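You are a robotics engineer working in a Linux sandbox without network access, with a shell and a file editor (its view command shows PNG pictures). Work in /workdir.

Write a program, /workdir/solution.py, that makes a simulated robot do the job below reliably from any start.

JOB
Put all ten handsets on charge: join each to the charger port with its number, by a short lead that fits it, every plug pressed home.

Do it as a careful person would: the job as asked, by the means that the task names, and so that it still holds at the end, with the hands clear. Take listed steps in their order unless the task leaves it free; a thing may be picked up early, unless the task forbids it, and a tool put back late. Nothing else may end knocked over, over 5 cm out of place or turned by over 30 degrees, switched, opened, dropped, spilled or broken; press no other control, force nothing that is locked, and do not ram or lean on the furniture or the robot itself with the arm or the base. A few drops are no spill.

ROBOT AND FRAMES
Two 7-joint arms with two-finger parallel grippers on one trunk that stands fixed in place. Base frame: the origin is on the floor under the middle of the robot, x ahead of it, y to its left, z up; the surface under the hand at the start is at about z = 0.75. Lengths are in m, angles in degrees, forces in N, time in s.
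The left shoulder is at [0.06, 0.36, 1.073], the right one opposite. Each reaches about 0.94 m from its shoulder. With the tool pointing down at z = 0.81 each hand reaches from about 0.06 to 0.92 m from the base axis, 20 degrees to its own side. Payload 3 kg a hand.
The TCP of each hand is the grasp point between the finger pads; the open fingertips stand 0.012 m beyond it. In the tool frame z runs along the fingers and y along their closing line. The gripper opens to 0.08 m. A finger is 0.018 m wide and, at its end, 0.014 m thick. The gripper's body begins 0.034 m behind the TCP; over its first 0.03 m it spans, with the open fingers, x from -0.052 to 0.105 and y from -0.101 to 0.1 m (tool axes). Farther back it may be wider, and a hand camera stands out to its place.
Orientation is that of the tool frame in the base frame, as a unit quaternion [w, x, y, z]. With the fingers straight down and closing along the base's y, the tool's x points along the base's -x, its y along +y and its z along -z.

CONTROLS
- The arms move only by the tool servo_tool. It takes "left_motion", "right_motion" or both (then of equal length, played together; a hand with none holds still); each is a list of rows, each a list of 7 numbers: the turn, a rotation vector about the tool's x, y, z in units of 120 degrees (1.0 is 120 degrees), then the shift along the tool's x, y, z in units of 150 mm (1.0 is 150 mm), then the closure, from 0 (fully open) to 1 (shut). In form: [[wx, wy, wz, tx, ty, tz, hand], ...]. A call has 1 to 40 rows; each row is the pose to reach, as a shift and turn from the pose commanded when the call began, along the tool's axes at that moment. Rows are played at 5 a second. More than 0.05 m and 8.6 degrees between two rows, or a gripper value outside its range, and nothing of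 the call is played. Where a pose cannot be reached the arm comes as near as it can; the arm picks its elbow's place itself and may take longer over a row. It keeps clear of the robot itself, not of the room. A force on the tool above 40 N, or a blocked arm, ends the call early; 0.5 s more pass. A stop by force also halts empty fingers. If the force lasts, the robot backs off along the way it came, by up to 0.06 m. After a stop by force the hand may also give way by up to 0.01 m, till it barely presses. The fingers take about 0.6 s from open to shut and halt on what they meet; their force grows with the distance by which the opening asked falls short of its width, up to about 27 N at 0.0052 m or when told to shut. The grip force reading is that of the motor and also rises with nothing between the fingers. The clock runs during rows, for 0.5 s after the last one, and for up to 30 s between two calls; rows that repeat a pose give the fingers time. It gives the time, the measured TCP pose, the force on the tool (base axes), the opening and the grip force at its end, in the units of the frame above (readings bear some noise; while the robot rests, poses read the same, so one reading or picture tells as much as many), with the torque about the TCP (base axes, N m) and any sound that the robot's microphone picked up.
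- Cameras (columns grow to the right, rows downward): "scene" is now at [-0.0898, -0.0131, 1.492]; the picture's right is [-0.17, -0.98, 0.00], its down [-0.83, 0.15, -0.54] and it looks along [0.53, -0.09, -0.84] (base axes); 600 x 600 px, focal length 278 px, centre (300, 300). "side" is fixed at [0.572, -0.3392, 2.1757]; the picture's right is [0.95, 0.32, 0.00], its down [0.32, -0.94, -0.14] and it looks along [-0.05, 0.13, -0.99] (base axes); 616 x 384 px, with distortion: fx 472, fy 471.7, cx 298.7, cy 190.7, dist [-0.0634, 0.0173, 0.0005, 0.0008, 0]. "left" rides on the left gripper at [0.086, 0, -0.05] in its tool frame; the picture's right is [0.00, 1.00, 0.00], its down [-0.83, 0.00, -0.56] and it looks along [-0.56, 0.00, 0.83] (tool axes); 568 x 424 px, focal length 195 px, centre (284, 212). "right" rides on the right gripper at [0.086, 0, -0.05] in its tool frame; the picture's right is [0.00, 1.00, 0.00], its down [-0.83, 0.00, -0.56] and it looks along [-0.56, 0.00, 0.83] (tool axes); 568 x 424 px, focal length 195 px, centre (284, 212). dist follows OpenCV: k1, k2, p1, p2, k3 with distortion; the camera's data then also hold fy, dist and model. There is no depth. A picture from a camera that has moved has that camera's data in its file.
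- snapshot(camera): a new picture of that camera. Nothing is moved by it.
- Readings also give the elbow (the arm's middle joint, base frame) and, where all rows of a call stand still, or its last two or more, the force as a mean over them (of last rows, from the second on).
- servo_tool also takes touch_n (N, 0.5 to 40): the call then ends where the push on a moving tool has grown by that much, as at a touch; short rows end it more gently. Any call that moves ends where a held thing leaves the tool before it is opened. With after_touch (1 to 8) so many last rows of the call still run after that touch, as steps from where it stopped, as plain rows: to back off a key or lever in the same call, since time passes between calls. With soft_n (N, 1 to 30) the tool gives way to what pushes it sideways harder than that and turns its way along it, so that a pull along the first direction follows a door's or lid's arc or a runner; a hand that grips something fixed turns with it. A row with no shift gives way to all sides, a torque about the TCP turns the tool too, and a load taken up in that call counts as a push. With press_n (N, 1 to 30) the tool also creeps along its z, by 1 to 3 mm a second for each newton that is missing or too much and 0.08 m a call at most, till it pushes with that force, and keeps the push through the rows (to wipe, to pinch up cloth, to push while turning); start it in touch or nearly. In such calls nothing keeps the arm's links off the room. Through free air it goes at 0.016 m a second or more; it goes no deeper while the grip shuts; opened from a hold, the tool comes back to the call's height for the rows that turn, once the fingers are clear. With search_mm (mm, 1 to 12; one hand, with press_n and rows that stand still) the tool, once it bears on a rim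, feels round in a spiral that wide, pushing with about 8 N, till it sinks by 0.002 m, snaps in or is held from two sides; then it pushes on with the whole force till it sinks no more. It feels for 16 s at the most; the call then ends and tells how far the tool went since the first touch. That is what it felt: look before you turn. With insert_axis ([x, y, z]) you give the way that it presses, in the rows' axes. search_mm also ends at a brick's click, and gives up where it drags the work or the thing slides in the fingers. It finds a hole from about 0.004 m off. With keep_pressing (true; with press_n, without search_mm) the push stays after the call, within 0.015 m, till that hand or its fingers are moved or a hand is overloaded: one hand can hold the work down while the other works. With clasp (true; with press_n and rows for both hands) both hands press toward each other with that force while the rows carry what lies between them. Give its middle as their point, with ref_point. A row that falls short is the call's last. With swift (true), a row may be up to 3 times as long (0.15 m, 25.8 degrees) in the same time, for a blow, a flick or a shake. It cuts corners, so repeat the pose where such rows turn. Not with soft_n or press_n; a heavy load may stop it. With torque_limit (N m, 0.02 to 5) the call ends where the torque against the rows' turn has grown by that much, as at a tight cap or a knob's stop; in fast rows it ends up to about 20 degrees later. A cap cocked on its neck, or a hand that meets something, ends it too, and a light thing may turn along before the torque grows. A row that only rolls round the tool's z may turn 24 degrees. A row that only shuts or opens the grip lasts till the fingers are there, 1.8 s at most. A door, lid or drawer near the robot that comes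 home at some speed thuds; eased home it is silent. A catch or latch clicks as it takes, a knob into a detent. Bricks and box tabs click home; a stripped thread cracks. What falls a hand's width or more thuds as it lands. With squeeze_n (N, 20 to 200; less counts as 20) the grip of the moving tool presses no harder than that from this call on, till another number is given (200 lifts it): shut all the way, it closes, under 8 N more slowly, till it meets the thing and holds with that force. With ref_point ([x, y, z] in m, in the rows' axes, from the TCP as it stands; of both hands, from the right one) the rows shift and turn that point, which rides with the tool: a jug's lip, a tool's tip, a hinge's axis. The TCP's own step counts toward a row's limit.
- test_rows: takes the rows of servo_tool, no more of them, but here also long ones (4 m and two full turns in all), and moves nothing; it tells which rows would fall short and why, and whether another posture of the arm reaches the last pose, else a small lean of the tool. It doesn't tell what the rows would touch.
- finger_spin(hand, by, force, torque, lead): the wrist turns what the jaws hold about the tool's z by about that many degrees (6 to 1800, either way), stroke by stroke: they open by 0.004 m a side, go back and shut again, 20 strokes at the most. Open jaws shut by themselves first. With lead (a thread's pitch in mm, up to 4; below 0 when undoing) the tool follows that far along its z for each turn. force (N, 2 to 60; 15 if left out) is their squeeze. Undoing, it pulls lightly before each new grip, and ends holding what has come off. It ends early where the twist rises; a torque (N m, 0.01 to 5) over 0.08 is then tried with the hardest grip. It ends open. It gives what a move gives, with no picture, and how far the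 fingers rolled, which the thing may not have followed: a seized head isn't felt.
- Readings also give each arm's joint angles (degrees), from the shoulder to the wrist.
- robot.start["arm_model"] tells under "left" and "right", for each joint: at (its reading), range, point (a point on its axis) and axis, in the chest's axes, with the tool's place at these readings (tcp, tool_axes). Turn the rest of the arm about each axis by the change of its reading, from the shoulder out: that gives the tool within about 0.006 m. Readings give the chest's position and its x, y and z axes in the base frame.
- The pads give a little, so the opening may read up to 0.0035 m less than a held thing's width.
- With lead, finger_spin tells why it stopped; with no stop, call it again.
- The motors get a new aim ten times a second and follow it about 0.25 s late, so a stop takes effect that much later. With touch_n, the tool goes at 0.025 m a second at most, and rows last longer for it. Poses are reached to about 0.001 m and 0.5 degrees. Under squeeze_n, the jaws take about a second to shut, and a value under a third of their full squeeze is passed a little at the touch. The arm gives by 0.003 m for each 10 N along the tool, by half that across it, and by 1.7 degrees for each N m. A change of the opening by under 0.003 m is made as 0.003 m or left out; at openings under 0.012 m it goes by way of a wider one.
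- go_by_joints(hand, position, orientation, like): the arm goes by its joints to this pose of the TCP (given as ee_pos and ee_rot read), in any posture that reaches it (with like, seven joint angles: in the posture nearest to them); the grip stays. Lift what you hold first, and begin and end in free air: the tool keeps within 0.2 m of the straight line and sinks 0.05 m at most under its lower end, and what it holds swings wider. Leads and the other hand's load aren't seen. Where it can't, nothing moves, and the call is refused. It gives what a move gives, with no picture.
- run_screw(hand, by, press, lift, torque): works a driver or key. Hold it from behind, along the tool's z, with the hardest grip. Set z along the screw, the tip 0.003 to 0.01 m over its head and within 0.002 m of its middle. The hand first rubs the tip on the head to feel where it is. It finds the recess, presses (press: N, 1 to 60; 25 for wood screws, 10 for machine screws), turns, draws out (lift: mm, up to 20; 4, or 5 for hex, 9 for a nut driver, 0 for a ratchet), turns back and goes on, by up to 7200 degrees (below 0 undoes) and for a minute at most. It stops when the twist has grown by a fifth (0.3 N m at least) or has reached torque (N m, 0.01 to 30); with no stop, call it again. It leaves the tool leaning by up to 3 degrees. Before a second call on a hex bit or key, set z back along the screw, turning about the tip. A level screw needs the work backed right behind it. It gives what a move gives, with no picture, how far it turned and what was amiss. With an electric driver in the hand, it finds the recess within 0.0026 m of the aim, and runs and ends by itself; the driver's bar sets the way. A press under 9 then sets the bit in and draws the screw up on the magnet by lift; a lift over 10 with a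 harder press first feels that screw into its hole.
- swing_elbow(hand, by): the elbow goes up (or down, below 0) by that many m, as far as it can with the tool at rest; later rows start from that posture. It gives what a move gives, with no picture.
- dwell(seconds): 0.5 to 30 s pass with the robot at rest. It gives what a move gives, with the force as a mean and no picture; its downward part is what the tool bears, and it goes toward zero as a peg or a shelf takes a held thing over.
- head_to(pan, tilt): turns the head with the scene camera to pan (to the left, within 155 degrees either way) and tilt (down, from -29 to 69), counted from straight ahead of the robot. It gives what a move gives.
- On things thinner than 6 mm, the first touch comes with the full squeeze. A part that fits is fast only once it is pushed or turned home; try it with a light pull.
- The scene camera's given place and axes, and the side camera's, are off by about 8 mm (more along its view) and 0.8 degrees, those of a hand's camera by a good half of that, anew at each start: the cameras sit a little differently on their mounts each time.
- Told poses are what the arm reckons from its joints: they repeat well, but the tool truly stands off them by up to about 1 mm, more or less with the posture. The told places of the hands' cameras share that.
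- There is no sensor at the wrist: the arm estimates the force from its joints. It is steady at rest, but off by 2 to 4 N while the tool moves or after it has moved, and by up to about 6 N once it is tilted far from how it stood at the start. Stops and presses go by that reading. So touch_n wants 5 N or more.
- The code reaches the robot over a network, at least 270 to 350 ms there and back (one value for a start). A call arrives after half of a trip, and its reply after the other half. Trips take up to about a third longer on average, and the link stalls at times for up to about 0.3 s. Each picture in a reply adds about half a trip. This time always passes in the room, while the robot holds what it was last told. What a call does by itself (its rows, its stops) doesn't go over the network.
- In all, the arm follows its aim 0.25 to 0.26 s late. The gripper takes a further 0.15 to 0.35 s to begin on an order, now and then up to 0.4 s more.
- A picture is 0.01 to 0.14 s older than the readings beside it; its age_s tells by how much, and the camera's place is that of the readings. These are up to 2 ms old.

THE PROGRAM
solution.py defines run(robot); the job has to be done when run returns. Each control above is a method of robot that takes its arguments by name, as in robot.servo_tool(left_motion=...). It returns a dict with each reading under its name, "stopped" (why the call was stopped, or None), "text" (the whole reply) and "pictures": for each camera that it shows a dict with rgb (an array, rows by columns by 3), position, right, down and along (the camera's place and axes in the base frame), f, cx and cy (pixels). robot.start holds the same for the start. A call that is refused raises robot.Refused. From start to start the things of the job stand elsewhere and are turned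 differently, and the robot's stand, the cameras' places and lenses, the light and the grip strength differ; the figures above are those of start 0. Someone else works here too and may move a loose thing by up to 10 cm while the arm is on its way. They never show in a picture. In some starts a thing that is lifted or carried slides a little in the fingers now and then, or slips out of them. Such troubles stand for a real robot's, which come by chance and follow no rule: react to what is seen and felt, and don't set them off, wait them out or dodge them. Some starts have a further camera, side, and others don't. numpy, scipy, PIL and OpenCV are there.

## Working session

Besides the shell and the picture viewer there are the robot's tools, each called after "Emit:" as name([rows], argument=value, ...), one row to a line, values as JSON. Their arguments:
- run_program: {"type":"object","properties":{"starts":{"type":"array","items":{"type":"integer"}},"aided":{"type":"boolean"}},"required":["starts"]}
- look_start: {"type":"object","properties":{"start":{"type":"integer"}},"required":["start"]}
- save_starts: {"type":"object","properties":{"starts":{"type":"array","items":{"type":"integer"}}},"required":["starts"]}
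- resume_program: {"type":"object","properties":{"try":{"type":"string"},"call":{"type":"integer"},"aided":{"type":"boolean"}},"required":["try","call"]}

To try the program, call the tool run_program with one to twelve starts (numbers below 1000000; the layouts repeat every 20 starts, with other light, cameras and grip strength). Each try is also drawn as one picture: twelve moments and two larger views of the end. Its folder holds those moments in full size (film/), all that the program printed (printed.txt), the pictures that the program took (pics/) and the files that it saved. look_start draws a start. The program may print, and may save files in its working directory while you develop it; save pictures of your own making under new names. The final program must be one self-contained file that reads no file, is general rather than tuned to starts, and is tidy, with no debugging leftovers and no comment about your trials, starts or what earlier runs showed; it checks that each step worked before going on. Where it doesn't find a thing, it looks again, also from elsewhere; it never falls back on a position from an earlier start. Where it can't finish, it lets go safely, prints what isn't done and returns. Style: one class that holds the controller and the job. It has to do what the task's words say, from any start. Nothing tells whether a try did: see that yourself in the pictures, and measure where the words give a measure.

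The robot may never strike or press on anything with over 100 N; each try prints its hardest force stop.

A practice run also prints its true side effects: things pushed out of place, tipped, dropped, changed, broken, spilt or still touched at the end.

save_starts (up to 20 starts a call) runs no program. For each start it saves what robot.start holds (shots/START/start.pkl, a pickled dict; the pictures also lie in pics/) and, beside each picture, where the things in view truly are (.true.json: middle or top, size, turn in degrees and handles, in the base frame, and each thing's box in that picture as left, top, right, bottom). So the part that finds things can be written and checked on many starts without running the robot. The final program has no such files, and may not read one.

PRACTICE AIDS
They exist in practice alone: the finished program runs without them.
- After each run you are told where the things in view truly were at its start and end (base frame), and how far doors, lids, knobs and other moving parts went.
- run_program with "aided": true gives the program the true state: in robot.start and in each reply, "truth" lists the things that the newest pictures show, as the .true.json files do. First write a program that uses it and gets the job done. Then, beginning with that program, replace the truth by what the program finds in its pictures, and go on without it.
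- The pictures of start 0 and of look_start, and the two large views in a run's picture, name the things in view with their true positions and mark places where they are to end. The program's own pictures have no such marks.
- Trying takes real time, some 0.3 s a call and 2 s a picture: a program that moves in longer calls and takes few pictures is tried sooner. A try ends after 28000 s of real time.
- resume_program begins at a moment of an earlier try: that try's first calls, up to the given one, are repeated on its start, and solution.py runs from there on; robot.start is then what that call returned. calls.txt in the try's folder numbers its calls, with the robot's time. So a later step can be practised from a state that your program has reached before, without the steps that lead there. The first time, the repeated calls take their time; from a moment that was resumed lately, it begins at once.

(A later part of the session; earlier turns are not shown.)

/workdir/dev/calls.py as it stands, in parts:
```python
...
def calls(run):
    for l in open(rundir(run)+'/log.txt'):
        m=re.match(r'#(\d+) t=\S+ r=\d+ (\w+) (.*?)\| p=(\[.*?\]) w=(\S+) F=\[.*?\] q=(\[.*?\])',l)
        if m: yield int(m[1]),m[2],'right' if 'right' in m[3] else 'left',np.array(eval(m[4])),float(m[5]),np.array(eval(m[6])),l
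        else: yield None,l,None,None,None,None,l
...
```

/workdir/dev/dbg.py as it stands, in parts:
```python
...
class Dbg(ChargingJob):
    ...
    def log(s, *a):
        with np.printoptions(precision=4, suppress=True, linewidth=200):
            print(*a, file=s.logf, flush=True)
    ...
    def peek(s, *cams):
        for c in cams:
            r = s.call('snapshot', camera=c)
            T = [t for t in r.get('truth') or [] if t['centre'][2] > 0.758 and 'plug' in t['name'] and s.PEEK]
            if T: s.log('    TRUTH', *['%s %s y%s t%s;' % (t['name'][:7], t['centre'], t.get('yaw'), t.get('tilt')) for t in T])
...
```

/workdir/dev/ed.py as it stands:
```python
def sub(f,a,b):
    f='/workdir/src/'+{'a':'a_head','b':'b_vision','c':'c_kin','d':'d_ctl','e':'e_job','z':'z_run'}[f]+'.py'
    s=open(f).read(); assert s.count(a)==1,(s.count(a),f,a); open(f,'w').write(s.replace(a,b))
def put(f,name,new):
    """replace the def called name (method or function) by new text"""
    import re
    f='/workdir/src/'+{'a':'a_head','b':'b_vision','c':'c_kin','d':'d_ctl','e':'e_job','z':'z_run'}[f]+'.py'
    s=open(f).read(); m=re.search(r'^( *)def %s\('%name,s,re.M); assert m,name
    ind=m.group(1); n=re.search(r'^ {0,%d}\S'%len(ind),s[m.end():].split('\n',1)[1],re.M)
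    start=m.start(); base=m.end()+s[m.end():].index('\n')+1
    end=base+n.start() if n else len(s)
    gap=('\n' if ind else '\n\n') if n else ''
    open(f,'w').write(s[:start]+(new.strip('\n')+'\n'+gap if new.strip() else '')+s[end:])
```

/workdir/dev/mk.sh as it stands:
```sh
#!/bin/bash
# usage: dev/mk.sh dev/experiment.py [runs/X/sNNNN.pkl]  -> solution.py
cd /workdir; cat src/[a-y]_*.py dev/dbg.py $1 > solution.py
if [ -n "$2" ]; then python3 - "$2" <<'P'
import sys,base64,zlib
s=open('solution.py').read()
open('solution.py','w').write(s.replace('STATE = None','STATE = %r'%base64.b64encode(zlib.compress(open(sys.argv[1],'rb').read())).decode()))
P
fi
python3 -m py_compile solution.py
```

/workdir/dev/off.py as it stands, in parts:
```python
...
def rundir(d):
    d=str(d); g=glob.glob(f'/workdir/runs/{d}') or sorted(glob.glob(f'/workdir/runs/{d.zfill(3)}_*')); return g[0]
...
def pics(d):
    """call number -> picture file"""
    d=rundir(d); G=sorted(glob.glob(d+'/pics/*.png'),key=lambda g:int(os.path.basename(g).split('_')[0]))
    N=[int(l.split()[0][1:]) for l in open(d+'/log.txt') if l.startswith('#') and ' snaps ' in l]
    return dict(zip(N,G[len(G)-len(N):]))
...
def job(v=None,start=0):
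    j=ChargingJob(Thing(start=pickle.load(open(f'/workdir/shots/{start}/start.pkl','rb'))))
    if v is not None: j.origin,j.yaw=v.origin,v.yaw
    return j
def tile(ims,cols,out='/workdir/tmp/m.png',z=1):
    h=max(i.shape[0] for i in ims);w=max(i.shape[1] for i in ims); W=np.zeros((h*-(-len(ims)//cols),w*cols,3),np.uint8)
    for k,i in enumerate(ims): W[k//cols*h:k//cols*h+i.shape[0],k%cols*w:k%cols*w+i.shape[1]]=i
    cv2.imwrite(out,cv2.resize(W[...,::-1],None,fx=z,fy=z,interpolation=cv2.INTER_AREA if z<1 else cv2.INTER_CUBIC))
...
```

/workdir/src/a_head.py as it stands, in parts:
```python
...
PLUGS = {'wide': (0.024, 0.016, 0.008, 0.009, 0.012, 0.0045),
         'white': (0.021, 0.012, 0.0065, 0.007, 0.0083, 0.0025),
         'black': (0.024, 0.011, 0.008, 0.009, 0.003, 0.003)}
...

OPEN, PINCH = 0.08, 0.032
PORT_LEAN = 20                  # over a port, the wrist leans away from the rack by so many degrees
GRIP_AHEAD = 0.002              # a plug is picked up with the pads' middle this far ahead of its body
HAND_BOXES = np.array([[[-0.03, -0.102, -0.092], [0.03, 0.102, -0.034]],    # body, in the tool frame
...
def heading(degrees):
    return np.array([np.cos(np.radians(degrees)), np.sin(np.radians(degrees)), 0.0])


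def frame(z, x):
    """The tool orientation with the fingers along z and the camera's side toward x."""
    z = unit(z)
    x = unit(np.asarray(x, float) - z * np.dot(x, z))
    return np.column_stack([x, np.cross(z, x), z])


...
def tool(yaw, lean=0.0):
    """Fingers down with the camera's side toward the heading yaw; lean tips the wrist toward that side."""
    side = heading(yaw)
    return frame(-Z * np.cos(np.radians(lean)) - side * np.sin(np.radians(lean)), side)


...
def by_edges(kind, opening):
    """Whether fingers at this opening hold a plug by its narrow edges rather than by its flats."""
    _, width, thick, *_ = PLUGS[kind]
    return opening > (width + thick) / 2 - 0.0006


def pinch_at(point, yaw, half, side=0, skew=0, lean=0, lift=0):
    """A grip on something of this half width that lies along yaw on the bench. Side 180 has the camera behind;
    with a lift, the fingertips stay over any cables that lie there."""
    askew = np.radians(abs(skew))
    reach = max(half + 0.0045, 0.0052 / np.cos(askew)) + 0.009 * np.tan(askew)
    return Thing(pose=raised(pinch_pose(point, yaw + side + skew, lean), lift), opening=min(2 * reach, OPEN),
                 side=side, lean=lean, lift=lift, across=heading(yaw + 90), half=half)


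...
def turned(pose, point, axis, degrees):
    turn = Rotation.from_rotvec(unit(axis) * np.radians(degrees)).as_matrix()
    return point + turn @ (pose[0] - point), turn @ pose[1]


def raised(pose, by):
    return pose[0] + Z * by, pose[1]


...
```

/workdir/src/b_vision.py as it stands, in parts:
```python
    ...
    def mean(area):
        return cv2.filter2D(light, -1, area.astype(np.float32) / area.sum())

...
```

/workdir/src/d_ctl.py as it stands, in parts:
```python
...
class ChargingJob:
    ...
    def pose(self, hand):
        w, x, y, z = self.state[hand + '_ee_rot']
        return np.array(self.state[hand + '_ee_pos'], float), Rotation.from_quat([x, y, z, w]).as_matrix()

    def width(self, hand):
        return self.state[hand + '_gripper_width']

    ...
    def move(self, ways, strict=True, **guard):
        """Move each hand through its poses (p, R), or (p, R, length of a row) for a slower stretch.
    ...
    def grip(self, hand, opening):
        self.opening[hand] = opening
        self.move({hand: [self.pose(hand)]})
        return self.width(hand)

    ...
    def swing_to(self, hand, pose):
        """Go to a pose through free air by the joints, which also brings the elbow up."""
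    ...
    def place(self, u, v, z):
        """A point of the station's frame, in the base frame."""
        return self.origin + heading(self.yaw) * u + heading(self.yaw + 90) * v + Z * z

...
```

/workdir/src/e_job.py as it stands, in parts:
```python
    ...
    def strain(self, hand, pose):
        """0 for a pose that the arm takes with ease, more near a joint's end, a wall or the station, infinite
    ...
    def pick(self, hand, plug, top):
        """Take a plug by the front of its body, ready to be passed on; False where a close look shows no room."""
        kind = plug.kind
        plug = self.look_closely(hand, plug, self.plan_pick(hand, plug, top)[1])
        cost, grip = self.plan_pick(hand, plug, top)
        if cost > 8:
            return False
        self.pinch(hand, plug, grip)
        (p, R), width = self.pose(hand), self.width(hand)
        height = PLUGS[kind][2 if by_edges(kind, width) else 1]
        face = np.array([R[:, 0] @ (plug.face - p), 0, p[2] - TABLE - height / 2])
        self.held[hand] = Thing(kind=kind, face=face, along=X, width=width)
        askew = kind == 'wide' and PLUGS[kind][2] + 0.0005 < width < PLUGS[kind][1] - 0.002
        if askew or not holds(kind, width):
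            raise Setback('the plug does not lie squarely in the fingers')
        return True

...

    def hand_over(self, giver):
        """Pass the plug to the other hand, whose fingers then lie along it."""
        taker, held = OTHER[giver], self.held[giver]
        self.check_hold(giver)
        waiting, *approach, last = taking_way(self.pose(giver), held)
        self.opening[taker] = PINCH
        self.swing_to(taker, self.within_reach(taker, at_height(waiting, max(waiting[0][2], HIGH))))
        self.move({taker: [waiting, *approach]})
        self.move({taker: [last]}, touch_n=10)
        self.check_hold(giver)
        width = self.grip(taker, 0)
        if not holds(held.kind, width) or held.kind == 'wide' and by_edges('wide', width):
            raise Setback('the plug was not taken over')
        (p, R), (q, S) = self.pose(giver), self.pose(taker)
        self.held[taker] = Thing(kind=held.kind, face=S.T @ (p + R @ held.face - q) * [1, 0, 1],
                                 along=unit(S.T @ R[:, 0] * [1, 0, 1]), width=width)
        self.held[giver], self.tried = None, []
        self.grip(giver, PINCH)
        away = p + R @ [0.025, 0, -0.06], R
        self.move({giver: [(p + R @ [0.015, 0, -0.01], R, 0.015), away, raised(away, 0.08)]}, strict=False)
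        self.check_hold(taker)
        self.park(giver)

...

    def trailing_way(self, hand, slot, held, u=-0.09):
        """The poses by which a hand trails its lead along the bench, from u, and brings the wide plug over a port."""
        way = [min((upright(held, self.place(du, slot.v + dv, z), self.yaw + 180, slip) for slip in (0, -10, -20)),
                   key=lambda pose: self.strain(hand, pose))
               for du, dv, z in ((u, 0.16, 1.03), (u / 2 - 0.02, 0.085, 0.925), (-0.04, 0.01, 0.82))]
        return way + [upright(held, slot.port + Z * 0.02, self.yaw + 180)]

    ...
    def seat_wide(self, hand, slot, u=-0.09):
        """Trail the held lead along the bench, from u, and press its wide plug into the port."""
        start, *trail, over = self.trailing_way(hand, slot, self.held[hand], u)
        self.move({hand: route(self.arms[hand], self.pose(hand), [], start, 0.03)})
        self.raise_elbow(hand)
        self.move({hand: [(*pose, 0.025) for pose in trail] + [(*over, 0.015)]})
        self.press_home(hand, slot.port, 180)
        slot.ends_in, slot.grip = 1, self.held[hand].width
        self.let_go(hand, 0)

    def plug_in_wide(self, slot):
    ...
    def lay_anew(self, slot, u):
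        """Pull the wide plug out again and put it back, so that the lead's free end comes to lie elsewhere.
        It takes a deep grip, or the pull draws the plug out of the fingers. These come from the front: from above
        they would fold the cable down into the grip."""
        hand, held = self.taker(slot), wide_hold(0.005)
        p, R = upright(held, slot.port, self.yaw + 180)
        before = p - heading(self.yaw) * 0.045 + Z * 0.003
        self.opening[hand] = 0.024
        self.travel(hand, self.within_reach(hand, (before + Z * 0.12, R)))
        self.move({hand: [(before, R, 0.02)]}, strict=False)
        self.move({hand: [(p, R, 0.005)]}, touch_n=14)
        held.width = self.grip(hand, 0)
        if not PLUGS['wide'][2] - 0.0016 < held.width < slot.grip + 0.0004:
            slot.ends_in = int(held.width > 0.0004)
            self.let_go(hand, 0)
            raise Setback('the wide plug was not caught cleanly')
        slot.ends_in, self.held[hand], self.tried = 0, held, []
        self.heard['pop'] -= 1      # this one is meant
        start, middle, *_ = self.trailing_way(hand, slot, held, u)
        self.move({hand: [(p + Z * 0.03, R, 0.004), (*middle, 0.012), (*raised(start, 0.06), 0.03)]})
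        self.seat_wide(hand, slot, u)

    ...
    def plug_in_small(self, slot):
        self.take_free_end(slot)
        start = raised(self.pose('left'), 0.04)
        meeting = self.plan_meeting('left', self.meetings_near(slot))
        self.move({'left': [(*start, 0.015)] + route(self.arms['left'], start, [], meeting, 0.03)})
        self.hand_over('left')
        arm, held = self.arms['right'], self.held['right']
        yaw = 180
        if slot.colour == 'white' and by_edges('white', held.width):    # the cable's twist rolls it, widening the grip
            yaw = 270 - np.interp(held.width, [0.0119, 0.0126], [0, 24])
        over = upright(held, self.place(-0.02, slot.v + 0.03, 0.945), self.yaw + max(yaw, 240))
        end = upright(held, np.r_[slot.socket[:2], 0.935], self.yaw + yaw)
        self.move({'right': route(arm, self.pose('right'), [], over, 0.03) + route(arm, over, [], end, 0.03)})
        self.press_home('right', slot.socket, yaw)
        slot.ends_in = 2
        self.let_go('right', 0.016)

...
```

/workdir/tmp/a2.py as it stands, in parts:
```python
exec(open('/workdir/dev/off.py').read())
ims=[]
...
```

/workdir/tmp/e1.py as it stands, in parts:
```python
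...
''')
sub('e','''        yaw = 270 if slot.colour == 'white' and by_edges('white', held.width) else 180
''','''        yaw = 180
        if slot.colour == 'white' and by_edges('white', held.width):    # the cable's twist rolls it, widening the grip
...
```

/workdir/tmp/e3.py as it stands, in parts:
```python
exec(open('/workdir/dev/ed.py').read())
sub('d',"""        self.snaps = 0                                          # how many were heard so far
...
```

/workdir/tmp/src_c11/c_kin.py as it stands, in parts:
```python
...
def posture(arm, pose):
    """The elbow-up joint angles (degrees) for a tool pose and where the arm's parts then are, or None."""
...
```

View /workdir/tmp/m.png

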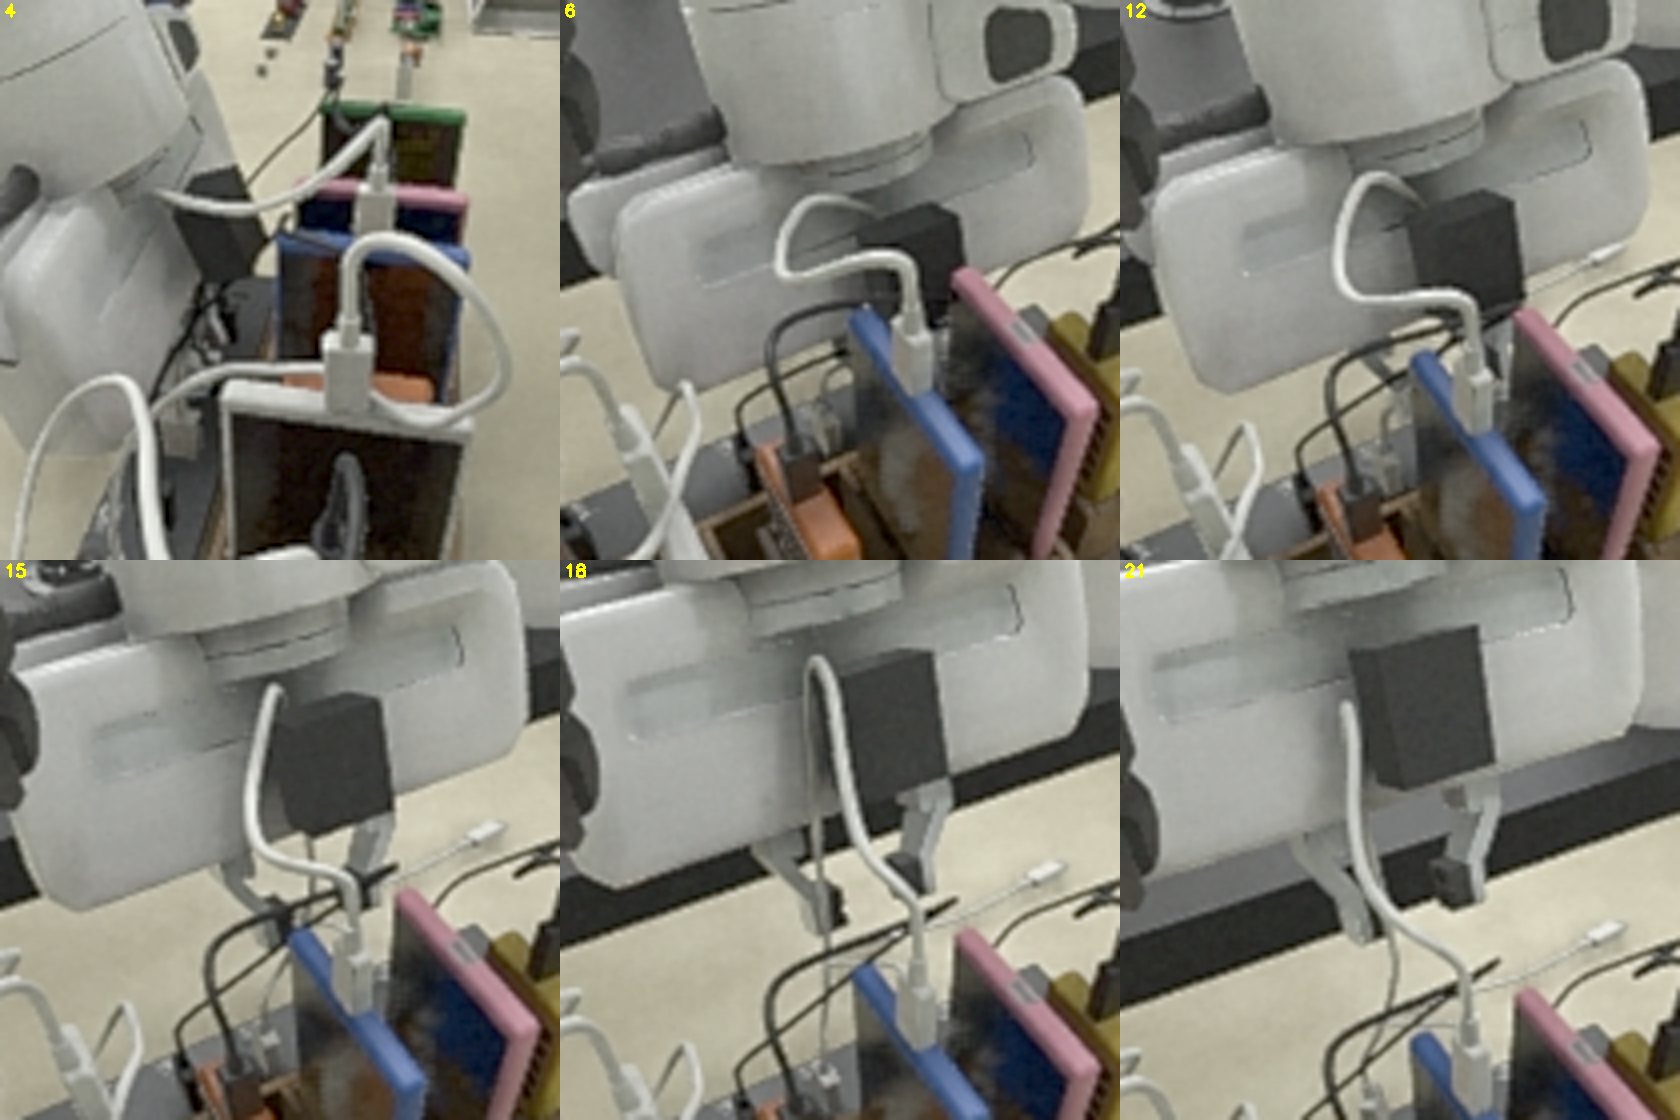

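```bash
cd /workdir; cat > dev/k3.py <<'E'

STATE = None
def run(robot):
    j = Dbg(robot)
    import base64, zlib
    vars(j).update(pickle.loads(zlib.decompress(base64.b64decode(STATE))))
    slot = j.slots[2]
    try:
        j.opening['right'] = OPEN
        side = j.place(0.07, slot.v - 0.17, 1.04), tool(280, 20)
        back = j.place(0.13, slot.v - 0.07, 1.03), tool(330, 0)
        j.swing_to('right', raised(side, 0.12))
        j.move({'right': [back]}, strict=False)
        j.held['left'] = None
        j.grip('left', 0.026)
        p, R = j.pose('left')
        for d, y in ((0.03, 0), (0.04, 0.01), (0.045, 0.03), (0.05, 0.05), (0.06, 0.07), (0.09, 0.08), (0.14, 0.08)):
            j.move({'left': [(p - R[:, 2] * d + Y * y, R, 0.012)]}, strict=False)
            j.peek('left', 'right')
        print(dict(j.heard))
    except Exception:
        traceback.print_exc(limit=-2)
E
dev/mk.sh dev/k3.py runs/031_start45/s0662.pkl
```

```text
(no output)
```

Emit:
resume_program(try="031_start45", call=665, aided=true)

```text
start 45: the program ran to its end; ended at 1508 s after 24 calls; force stops 0; side effects: none; picture: runs/033_start45/film.png
truly, at the start (base frame, m): short white lead middle [0.638, 0.206, 0.752]; wide white plug middle [0.616, 0.119, 0.754], turned -101.0 degrees; narrow white plug middle [0.658, 0.119, 0.753], turned 92.0 degrees; short black lead middle [0.332, -0.512, 0.752]; wide black plug middle [0.277, -0.44, 0.754], turned 114.0 degrees; round-pin black plug middle [0.315, -0.423, 0.754], turned -105.0 degrees; short white lead middle [0.448, 0.19, 0.752]; wide white plug middle [0.46, 0.101, 0.754], turned -39.0 degrees; narrow white plug middle [0.499, 0.117, 0.753], turned 108.0 degrees; short white lead middle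 [0.348, 0.185, 0.753]; wide white plug middle [0.292, 0.113, 0.754], turned 24.0 degrees; narrow white plug middle [0.33, 0.1, 0.753], turned -11.0 degrees; short black lead middle [0.642, -0.401, 0.752]; wide black plug middle [0.626, -0.312, 0.754], turned 86.0 degrees; round-pin black plug middle [0.668, -0.314, 0.754], turned -108.0 degrees; short white lead middle [0.591, -0.528, 0.752]
truly, at the end (base frame, m): short white lead middle [0.359, -0.014, 0.776]; wide white plug middle [0.432, -0.058, 0.79], turned -89.0 degrees; narrow white plug middle [0.327, 0.106, 0.755], turned -173.0 degrees; short black lead middle [0.469, -0.321, 0.882]; wide black plug middle [0.432, -0.287, 0.79], turned -90.0 degrees; round-pin black plug middle [0.508, -0.286, 0.883], turned -180.0 degrees; short white lead middle [0.438, -0.079, 0.902]; wide white plug middle [0.432, -0.096, 0.789], turned -91.0 degrees; narrow white plug middle [0.508, -0.096, 0.914], turned 90.0 degrees; short white lead middle [0.457, -0.295, 0.879]; wide white plug middle [0.432, -0.324, 0.79], turned -90.0 degrees; narrow white plug middle [0.508, -0.324, 0.914], turned 90.0 degrees; short black lead middle [0.465, 0.013, 0.878]; wide black plug middle [0.432, -0.02, 0.79], turned -89.0 degrees; round-pin black plug middle [0.508, -0.021, 0.884], turned 0.0 degrees; short white lead middle [0.591, -0.528, 0.752]
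{}
```

```bash
cd /workdir; cat > tmp/a3.py <<'E'
exec(open('/workdir/dev/off.py').read())
run=sys.argv[1]; P=pics(run)
ims=[]
for n in [k for k in P if 'right' in P[k]][:8]:
    im=cv2.imread(P[n])[...,::-1][200:370,190:360]; im=cv2.resize(im,None,fx=2.4,fy=2.4,interpolation=cv2.INTER_CUBIC)[::-1,::-1].copy(); im=(255*(im/255.)**0.7).astype(np.uint8); cv2.putText(im,str(n),(4,16),0,0.55,(255,255,0),2); ims.append(im)
ims+=[ims[0]*0]*(8-len(ims))
for n in [k for k in P if 'left' in P[k]][:8]:
    im=cv2.imread(P[n])[...,::-1][0:408,80:488].copy(); cv2.putText(im,str(n),(4,16),0,0.55,(255,255,0),2); ims.append(im)
tile(ims,4)
E
python3 tmp/a3.py 033_start45; grep -n pop runs/033_start45/log.txt
```

```text
(no output)
```

View /workdir/tmp/m.png

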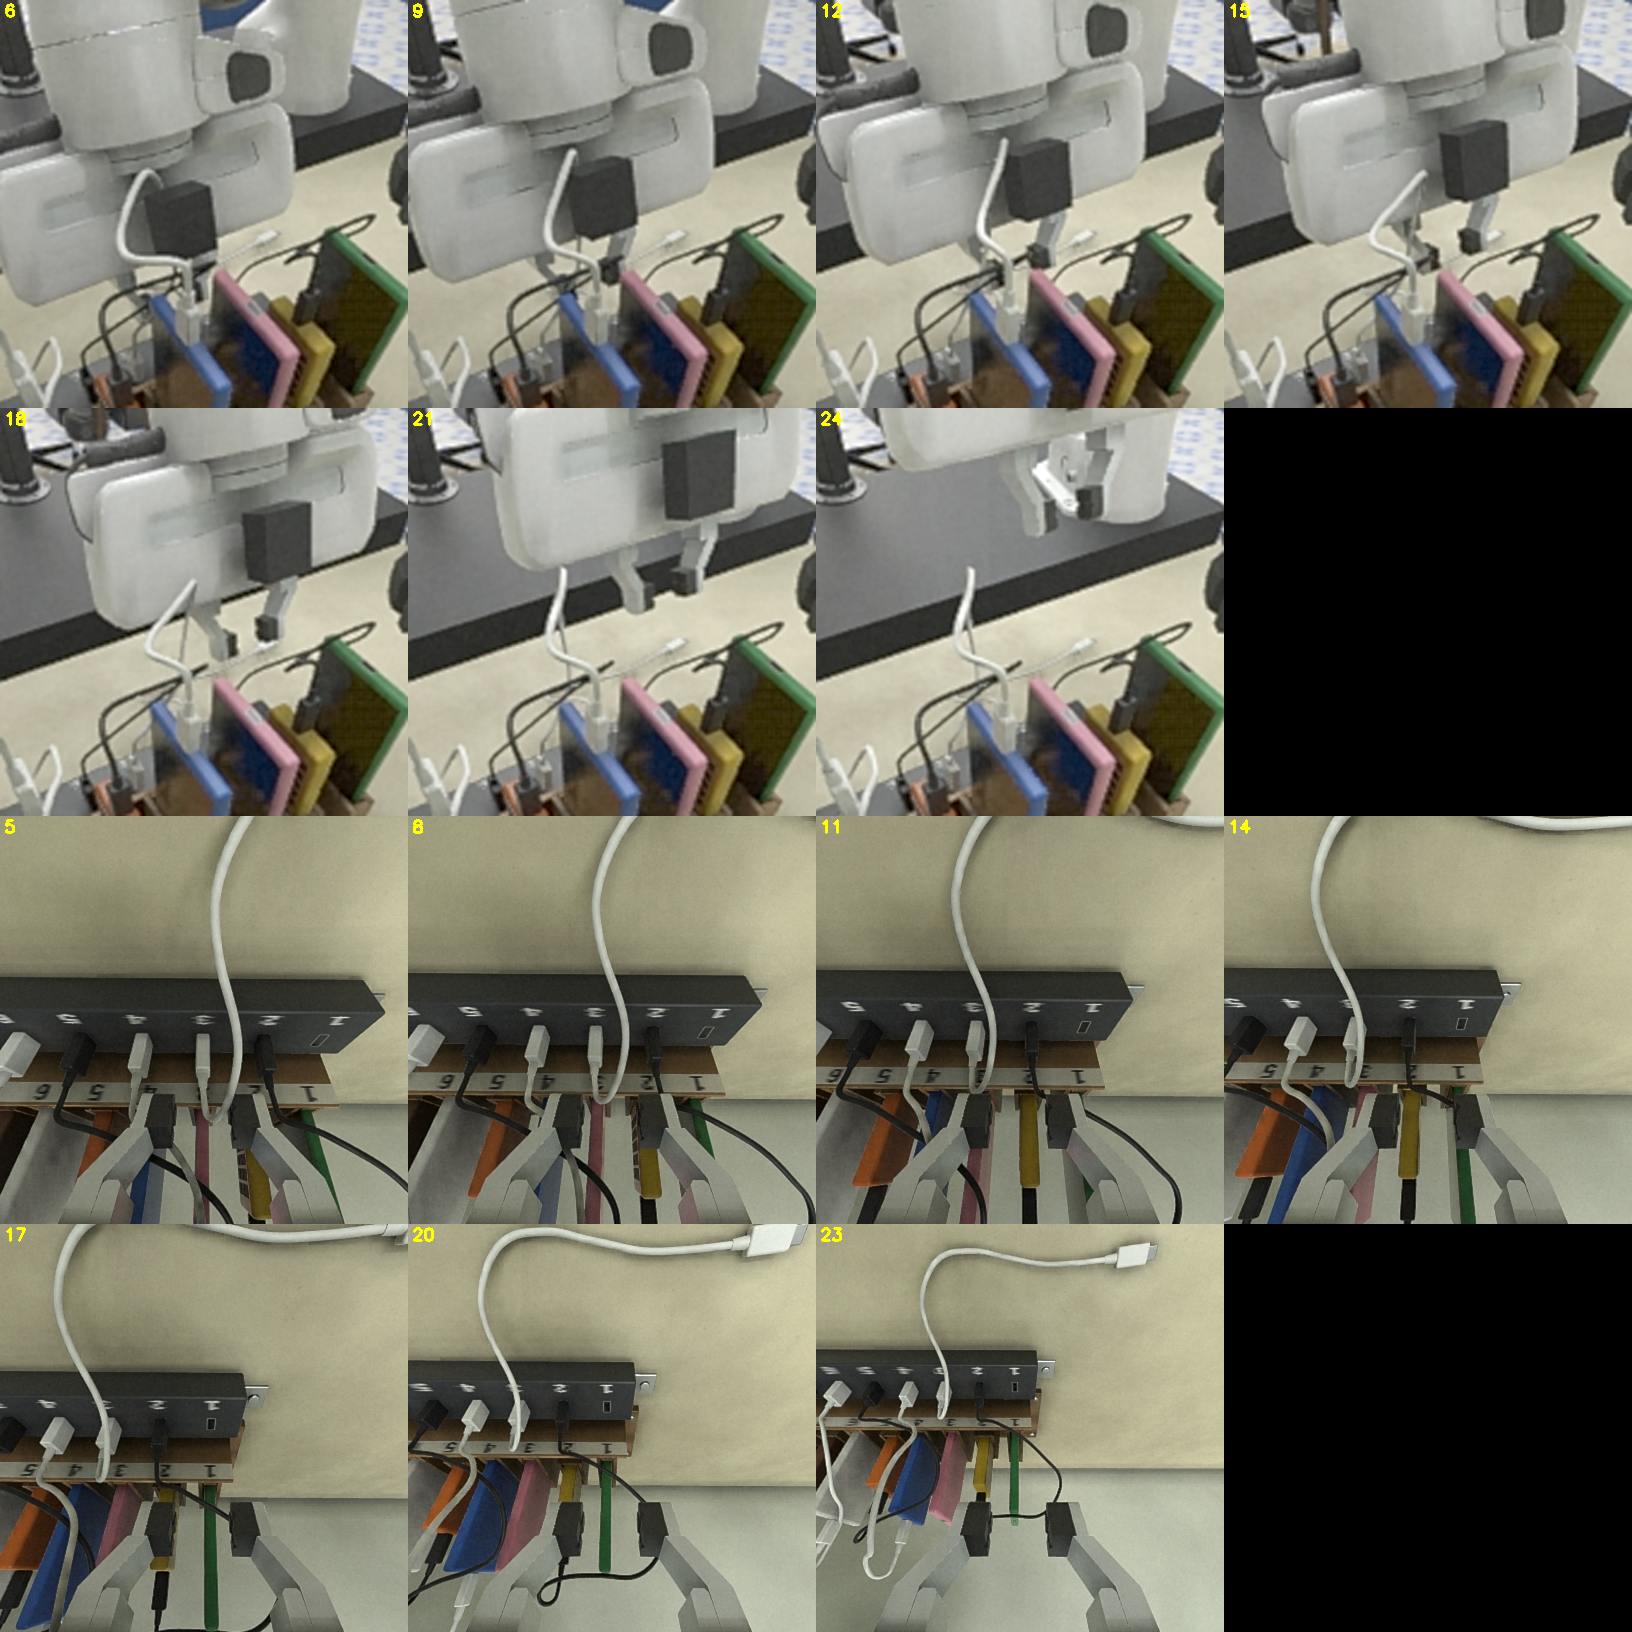

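```bash
cd /workdir; python3 - <<'E'
exec(open('/workdir/dev/off.py').read())
j=job(); print(j.arms['right'].limits)
for run in '031_start40 031_start42 031_start45 031_start48 029_start19 027_start11 027_start13'.split():
    L=open(rundir(run)+'/log.txt').read().split('\n'); out=[]
    for i,l in enumerate(L):
        if re.match(r'>+ hand_over \[left',l):
            m=[x for x in L[i:i+8] if 'touch=10' in x]
            if m and 'right' in m[0]: out.append(re.search(r'q=(\[.*?\])',m[0])[1].replace(' ',''))
    print(run,*out[:10])
pose=(np.array([0.36,-0.05,0.9]),frame([0,0.707,-0.707],[0,-0.707,-0.707]))
for th in (0,-40,40): 
    f=posture(j.arms['right'],turned(pose,pose[0],pose[1][:,2],th)); print(th,f and f.angles.round())
E
```

```text
[[-164.  164.]
 [ -99.   99.]
 [-164.  164.]
 [   6.  174.]
 [-164.  164.]
 [ -33.  179.]
 [-209.  119.]]
031_start40 [17,-4,-6,150,58,56,-138] [9,0,-4,144,45,66,-145] [9,1,-4,144,45,66,-145] [40,-8,-9,151,78,37,-125] [24,-10,-1,150,45,45,-116] [51,5,-8,145,97,32,-136] [32,-5,2,146,48,39,-110] [39,19,12,124,49,27,-98] [44,4,4,145,63,28,-112] [36,12,11,130,49,31,-99]
031_start42 [17,-4,-6,150,58,55,-138] [10,0,-5,144,45,66,-145] [45,-2,-4,153,69,24,-113] [24,-11,-1,151,44,44,-115] [24,-10,-1,150,45,45,-116] [24,-10,-1,150,44,45,-115] [51,5,-8,145,98,32,-136] [31,-5,2,145,48,40,-110] [38,20,12,124,49,28,-98] [44,4,4,145,63,28,-113]
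031_start45 [11,-12,-7,153,41,68,-142] [6,-7,-8,153,39,68,-149] [29,-5,2,153,40,48,-136] [16,-11,-6,152,45,66,-139] [47,-4,-1,154,64,28,-117] [32,-17,-2,157,47,40,-110] [65,4,-13,146,108,28,-138] [55,-8,-10,151,87,28,-123] [41,-5,4,146,51,34,-102] [57,7,-4,139,98,26,-126]
031_start48 [8,3,-5,142,52,61,-140] [2,8,-4,134,40,71,-146] [30,2,-8,150,81,42,-138] [15,-5,-1,144,40,50,-120] [38,6,-6,144,88,37,-135] [36,-3,-3,154,66,27,-116] [32,19,11,124,47,32,-103] [35,5,4,144,58,33,-117] [44,6,3,143,69,21,-107] [40,19,12,127,54,19,-90]
029_start19 [26,-11,-8,158,63,50,-136] [12,-11,-7,152,43,68,-141] [45,-7,-3,158,62,30,-119] [36,-11,-3,157,52,36,-115] [59,1,-4,150,78,17,-109] [38,-12,0,153,50,37,-108] [48,12,10,137,67,15,-96] [48,12,9,137,67,15,-96] [58,-2,-8,145,90,27,-121] [58,4,-8,143,98,27,-129]
027_start11 [3,-11,-8,152,36,72,-146] [-3,-6,-8,151,34,71,-152] [24,-8,-1,157,36,50,-140] [12,-11,-6,153,44,67,-141] [36,-10,-2,156,53,36,-115] [27,-15,-7,158,61,52,-131] [43,5,5,143,63,28,-113] [39,-6,0,152,55,34,-113] [41,-3,2,148,56,32,-110] [58,4,-7,142,99,27,-129]
027_start13 [57,-18,-8,149,77,8,-16] [3,7,-4,139,32,72,-157] [57,-18,-8,149,77,8,-16] [-2,8,-6,133,36,74,-150] [-3,8,-6,133,36,74,-150] [22,0,-8,152,75,45,-140] [9,-6,-8,153,52,60,-142] [34,3,-7,148,84,39,-136] [17,-4,0,143,41,48,-118] [30,15,9,130,50,33,-109]
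0 [  50.   -3.   -9.  155.   98.   32. -139.]
-40 [  50.   -3.   -9.  155.   98.   32. -179.]
40 [ 50.  -3.  -9. 155.  98.  32. -99.]
```

```bash
cd /workdir; cat > tmp/e4.py <<'E'
exec(open('/workdir/dev/ed.py').read())
sub('a','''def pinch_at(point''','''def likely_roll(kind, turns, openings):
    """By how many degrees a plug is rolled about its length, if fingers turned so far shut to these openings."""
    _, width, thick, *_ = PLUGS[kind]
    rolls = np.arange(-36, 37)
    askew = np.radians(rolls[:, None] - turns)
    gives = width * abs(np.cos(askew)) + thick * abs(np.sin(askew)) - openings
    return rolls[(gives.std(1) + 0.3 * abs(gives.mean(1) - PAD_GIVE)).argmin()]


def pinch_at(point''')
sub('a','''OPEN, PINCH = 0.08, 0.032
''','''OPEN, PINCH = 0.08, 0.032
PAD_GIVE = 0.001                # the opening reads this much less than a held plug's width
''')
sub('e','''        height = PLUGS[kind][2 if by_edges(kind, width) else 1]
''','''        _, broad, thick, *_ = PLUGS[kind]
        rolled = max(0, width + PAD_GIVE - broad)       # onto its corners, a plug is wider and stands higher
        height = thick + 2.4 * rolled if by_edges(kind, width) else broad
''')
sub('e','''        askew = kind == 'wide' and PLUGS[kind][2] + 0.0005 < width < PLUGS[kind][1] - 0.002
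''','''        askew = kind == 'wide' and thick + 0.0005 < width < broad - 0.002
''')
sub('e','''    def hand_over(self, giver):''','''    def shut_squarely(self, hand, kind):
        """Shut the fingers along a plug that the other hand holds; gives their opening. The cable's twist may have
        rolled a narrow plug onto its corners, which widens the grip: a second grip, turned, then tells how far."""
        p, R = self.pose(hand)
        turns, openings = [0], [self.grip(hand, 0)]
        while kind == 'white' and len(turns) < 4 and (len(turns) == 2 or openings[-1] > PLUGS[kind][1] - 0.0002):
            turns.append(likely_roll(kind, turns, openings) if len(turns) > 1 else -40)
            self.grip(hand, 0.022)
            self.move({hand: [turned((p, R), p, R[:, 2], turns[-1])]})
            openings.append(self.grip(hand, 0))
        return openings[-1]

    def hand_over(self, giver):''')
sub('e',"""        width = self.grip(taker, 0)
        if not holds""","""        width = self.shut_squarely(taker, held.kind)
        if not holds""")
sub('e',"""        yaw = 180
        if slot.colour == 'white' and by_edges('white', held.width):    # the cable's twist rolls it, widening the grip
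            yaw = 270 - np.interp(held.width, [0.0119, 0.0126], [0, 24])
""","""        yaw = 270 if slot.colour == 'white' and by_edges('white', held.width) else 180
""")
put('e','let_go','''
    def let_go(self, hand, back=0.0, aside=0.0):
        """Open the fingers round a seated plug, draw them back from its cable by so much, and lift them away,
        on the way going so far to the left."""
        self.held[hand] = None
        self.grip(hand, 0.026)
        p, R = self.pose(hand)
        p, up, left = p - R[:, 0] * back, -R[:, 2], heading(self.yaw + 90) * aside
        clear = min([(p + left + up * 0.14, R), (p + left + Z * 0.14, R)], key=lambda pose: self.strain(hand, pose) > 0.6)
        way = [(p + up * 0.003, R, 0.01), (p + up * 0.04, R, 0.012)] + [(p + left + up * 0.055, R, 0.012)] * bool(aside)
        self.move({hand: way + [(*clear, 0.03)]}, strict=False)
''')
sub('e',"""        slot.ends_in, slot.grip = 1, self.held[hand].width
        self.let_go(hand, 0)
""","""        slot.ends_in, slot.grip = 1, self.held[hand].width
        self.leave_port(hand, slot)
""")
sub('e',"""            slot.ends_in = int(held.width > 0.0004)
            self.let_go(hand, 0)
""","""            slot.ends_in = int(held.width > 0.0004)
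            self.leave_port(hand, slot)
""")
sub('e','''    def trailing_way(self''','''    def leave_port(self, hand, slot):
        """Let go of a wide plug. The cable of a tall handset next to it can slide behind the block on the gripper's
        back, and would be torn out on the way up: so the hand leaves toward the other side."""
        tall = [other.number - slot.number for other in self.slots if other.ends_in == 2 and other.colour == 'white']
        self.let_go(hand, aside=0.07 * ((1 in tall) - (-1 in tall)))

    def trailing_way(self''')
sub('e',"self.let_go('right', 0.016)","self.let_go('right', back=0.016)")
E
python3 tmp/e4.py; cat > dev/k3.py <<'E'

STATE = None
def run(robot):
    j = Dbg(robot)
    import base64, zlib
    vars(j).update(pickle.loads(zlib.decompress(base64.b64decode(STATE))))
    slot = j.slots[2]; slot.ends_in = 1; slot.grip = 0.007
    plain = j.shut_squarely
    def test(hand, kind):
        p, R = j.pose(hand); print('flat', j.grip(hand, 0))
        for r in (-25, 25, -15, 15, -32):
            q, S = j.pose(hand)
            now = np.degrees(Rotation.from_matrix(R.T @ S).as_rotvec()[2])
            j.grip('left', 0.022); j.move({hand: [turned((p, R), p, R[:, 2], r)]}); wl = j.grip('left', 0)
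            j.grip(hand, 0.022); j.move({hand: [(p, R)]}); j.peek('left')
            n = j.n; w = plain(hand, kind)
            print(r, 'giver', wl, j.width('left'), 'taker', w, 'turn %.0f' % np.degrees(Rotation.from_matrix(R.T @ j.pose(hand)[1]).as_rotvec()[2]), j.n - n)
        return w
    j.shut_squarely = test
    try:
        j.leave_port('left', slot)
        j.plug_in_small(slot)
        print(dict(j.heard))
    except Exception:
        traceback.print_exc(limit=-2)
E
dev/mk.sh dev/k3.py runs/031_start45/s0662.pkl
```

```text
(no output)
```

Emit:
resume_program(try="031_start45", call=665, aided=true)

```text
start 45: the program ran to its end; ended at 1569 s after 53 calls; force stops 0; side effects: none; picture: runs/034_start45/film.png
truly, at the start (base frame, m): short white lead middle [0.638, 0.206, 0.752]; wide white plug middle [0.616, 0.119, 0.754], turned -101.0 degrees; narrow white plug middle [0.658, 0.119, 0.753], turned 92.0 degrees; short black lead middle [0.332, -0.512, 0.752]; wide black plug middle [0.277, -0.44, 0.754], turned 114.0 degrees; round-pin black plug middle [0.315, -0.423, 0.754], turned -105.0 degrees; short white lead middle [0.448, 0.19, 0.752]; wide white plug middle [0.46, 0.101, 0.754], turned -39.0 degrees; narrow white plug middle [0.499, 0.117, 0.753], turned 108.0 degrees; short white lead middle [0.348, 0.185, 0.753]; wide white plug middle [0.292, 0.113, 0.754], turned 24.0 degrees; narrow white plug middle [0.33, 0.1, 0.753], turned -11.0 degrees; short black lead middle [0.642, -0.401, 0.752]; wide black plug middle [0.626, -0.312, 0.754], turned 86.0 degrees; round-pin black plug middle [0.668, -0.314, 0.754], turned -108.0 degrees; short white lead middle [0.591, -0.528, 0.752]
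truly, at the end (base frame, m): short white lead middle [0.374, 0.002, 0.78]; wide white plug middle [0.432, -0.058, 0.79], turned -89.0 degrees; narrow white plug middle [0.405, 0.096, 0.76], turned 95.0 degrees; short black lead middle [0.469, -0.321, 0.882]; wide black plug middle [0.432, -0.287, 0.79], turned -90.0 degrees; short white lead middle [0.438, -0.081, 0.901]; wide white plug middle [0.432, -0.096, 0.789], turned -90.0 degrees; narrow white plug middle [0.508, -0.096, 0.914], turned 90.0 degrees; short white lead middle [0.457, -0.295, 0.879]; wide white plug middle [0.432, -0.324, 0.79], turned -90.0 degrees; narrow white plug middle [0.508, -0.324, 0.914], turned 90.0 degrees; short black lead middle [0.465, 0.013, 0.878]; wide black plug middle [0.432, -0.02, 0.79], turned -89.0 degrees; round-pin black plug middle [0.508, -0.021, 0.884], turned 0.0 degrees; short white lead middle [0.591, -0.528, 0.752]; wide white plug middle [0.55, -0.448, 0.754], turned 96.0 degrees
flat 0.0111
-25 giver 0.0122 0.0107 taker 0.0111 turn -0 1
25 giver 0.0 0.0 taker 0.0 turn 0 1
-15 giver 0.0 0.0 taker 0.0 turn -0 1
15 giver 0.0 0.0 taker 0.0 turn 0 1
-32 giver 0.0 0.0 taker 0.0 turn -0 1
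Traceback (most recent call last):
  File "solution.py", line 1542, in g
    try: r = f(*a, **k)
             ~^^^^^^^^^
  File "solution.py", line 1241, in hand_over
    raise Setback('the plug was not taken over')
<run_path>.Setback: the plug was not taken over
```

```bash
cd /workdir; awk '/^>+ hand_over/,0' runs/034_start45/log.txt | sed 's/ F=.*q=\[.*, \(.*\)\]/ q7=\1/' | cut -c1-170 | awk 'NR<12 || /right=1 |press|>|<|!/' | head -90
```

```text
>> hand_over [left]
#15 t=1517.6 r=63 go_by hand=right | p=[0.3833, -0.0248, 1.0596] w=0.0322 q7=-91 
#16 t=1519.8 r=66 servo right=7 | p=[0.378, -0.0046, 0.97] w=0.0322 q7=-101 
#17 t=1521.4 r=68 servo touch=10 right=3 | p=[0.3766, 0.0007, 0.9594] w=0.0322 q7=-102 
#18 t=1523.0 r=70 servo right=1 | p=[0.3765, 0.0008, 0.9592] w=0.0111 q7=-102 
#19 t=1524.2 r=71 servo left_=1 | p=[0.3705, 0.0227, 0.9436] w=0.0218 q7=-144 
#20 t=1526.0 r=76 servo right=4 | p=[0.3767, 0.0007, 0.9591] w=0.0111 q7=-127 
#21 t=1527.6 r=79 servo left_=1 | p=[0.3704, 0.0226, 0.9436] w=0.0122 q7=-144 
#22 t=1528.8 r=80 servo right=1 | p=[0.3768, 0.001, 0.9593] w=0.0222 q7=-127 
#23 t=1530.5 r=82 servo right=4 | p=[0.3766, 0.0002, 0.9591] w=0.0222 q7=-102 
#24 t=1530.5 r=84 snaps camer=left 
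#25 t=1532.4 r=86 servo right=1 | p=[0.3764, 0.0008, 0.9592] w=0.0111 q7=-102 
#29 t=1538.3 r=95 servo right=1 | p=[0.3769, 0.0008, 0.9598] w=0.0222 q7=-77 
#32 t=1541.8 r=102 servo right=1 | p=[0.3769, 0.0004, 0.9598] w=0.0000 q7=-102 
#36 t=1547.5 r=107 servo right=1 | p=[0.3763, 0.0006, 0.9589] w=0.0218 q7=-117 
#39 t=1550.8 r=110 servo right=1 | p=[0.3764, 0.001, 0.9596] w=0.0000 q7=-102 
#43 t=1556.1 r=114 servo right=1 | p=[0.3769, 0.0009, 0.9597] w=0.0218 q7=-86 
#46 t=1559.3 r=117 servo right=1 | p=[0.376, 0.0004, 0.9592] w=0.0000 q7=-102 
#50 t=1565.2 r=121 servo right=1 | p=[0.3768, 0.0008, 0.9594] w=0.0218 q7=-133 
#53 t=1568.8 r=124 servo right=1 | p=[0.3768, 0.0008, 0.9592] w=0.0000 q7=-103 
!!! SETBACK in hand_over the plug was not taken over
```

```bash
cd /workdir; sed -n '/^#19 /,/^#32 /p' runs/034_start45/log.txt | cut -c1-200; python3 - <<'E'
exec(open('/workdir/dev/off.py').read())
P=pics('034_start45'); ims=[]
for n in [k for k in P if k>=24][:2]:
    im=cv2.imread(P[n])[...,::-1][190:390,184:384]; ims.append(cv2.resize(im,None,fx=4,fy=4,interpolation=cv2.INTER_CUBIC))
tile(ims,2)
E
```

```text
#19 t=1524.2 r=71 servo left_=1 | p=[0.3705, 0.0227, 0.9436] w=0.0218 F=[-1.1, -1.7, 2.1] q=[-12, -13, 55, 157, 128, 44, -144] 
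#20 t=1526.0 r=76 servo right=4 | p=[0.3767, 0.0007, 0.9591] w=0.0111 F=[-0.4, 0.9, 1.2] q=[42, -5, 3, 146, 51, 34, -127] 
#21 t=1527.6 r=79 servo left_=1 | p=[0.3704, 0.0226, 0.9436] w=0.0122 F=[-1.8, -2.0, 2.3] q=[-12, -13, 55, 157, 128, 44, -144] 
#22 t=1528.8 r=80 servo right=1 | p=[0.3768, 0.001, 0.9593] w=0.0222 F=[0.3, 0.5, 0.6] q=[42, -5, 3, 146, 51, 34, -127] 
#23 t=1530.5 r=82 servo right=4 | p=[0.3766, 0.0002, 0.9591] w=0.0222 F=[-0.9, 0.1, 1.7] q=[41, -5, 4, 146, 50, 35, -102] 
#24 t=1530.5 r=84 snaps camer=left 
#25 t=1532.4 r=86 servo right=1 | p=[0.3764, 0.0008, 0.9592] w=0.0111 F=[-1.1, 0.2, 1.3] q=[41, -5, 4, 146, 50, 35, -102] 
#26 t=1533.8 r=88 servo left_=1 | p=[0.3706, 0.0227, 0.9436] w=0.0218 F=[-1.2, -2.2, 1.7] q=[-12, -13, 55, 157, 128, 44, -144] 
#27 t=1535.4 r=91 servo right=4 | p=[0.3763, 0.001, 0.9596] w=0.0111 F=[1.1, 0.7, 1.7] q=[40, -5, 5, 146, 51, 34, -77] 
#28 t=1536.9 r=93 servo left_=1 | p=[0.3701, 0.0238, 0.9441] w=0.0000 F=[-3.4, 1.5, 3.4] q=[-12, -13, 55, 157, 128, 44, -144] 
#29 t=1538.3 r=95 servo right=1 | p=[0.3769, 0.0008, 0.9598] w=0.0222 F=[0.5, 0.9, 1.5] q=[40, -5, 5, 146, 51, 34, -77] 
#30 t=1540.0 r=98 servo right=4 | p=[0.377, 0.0003, 0.9597] w=0.0222 F=[-0.2, -0.4, -0.2] q=[40, -5, 4, 146, 51, 35, -102] 
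#31 t=1540.0 r=99 snaps camer=left 
#32 t=1541.8 r=102 servo right=1 | p=[0.3769, 0.0004, 0.9598] w=0.0000 F=[-0.3, -0.3, 0.0] q=[40, -5, 4, 146, 51, 35, -102] 
```

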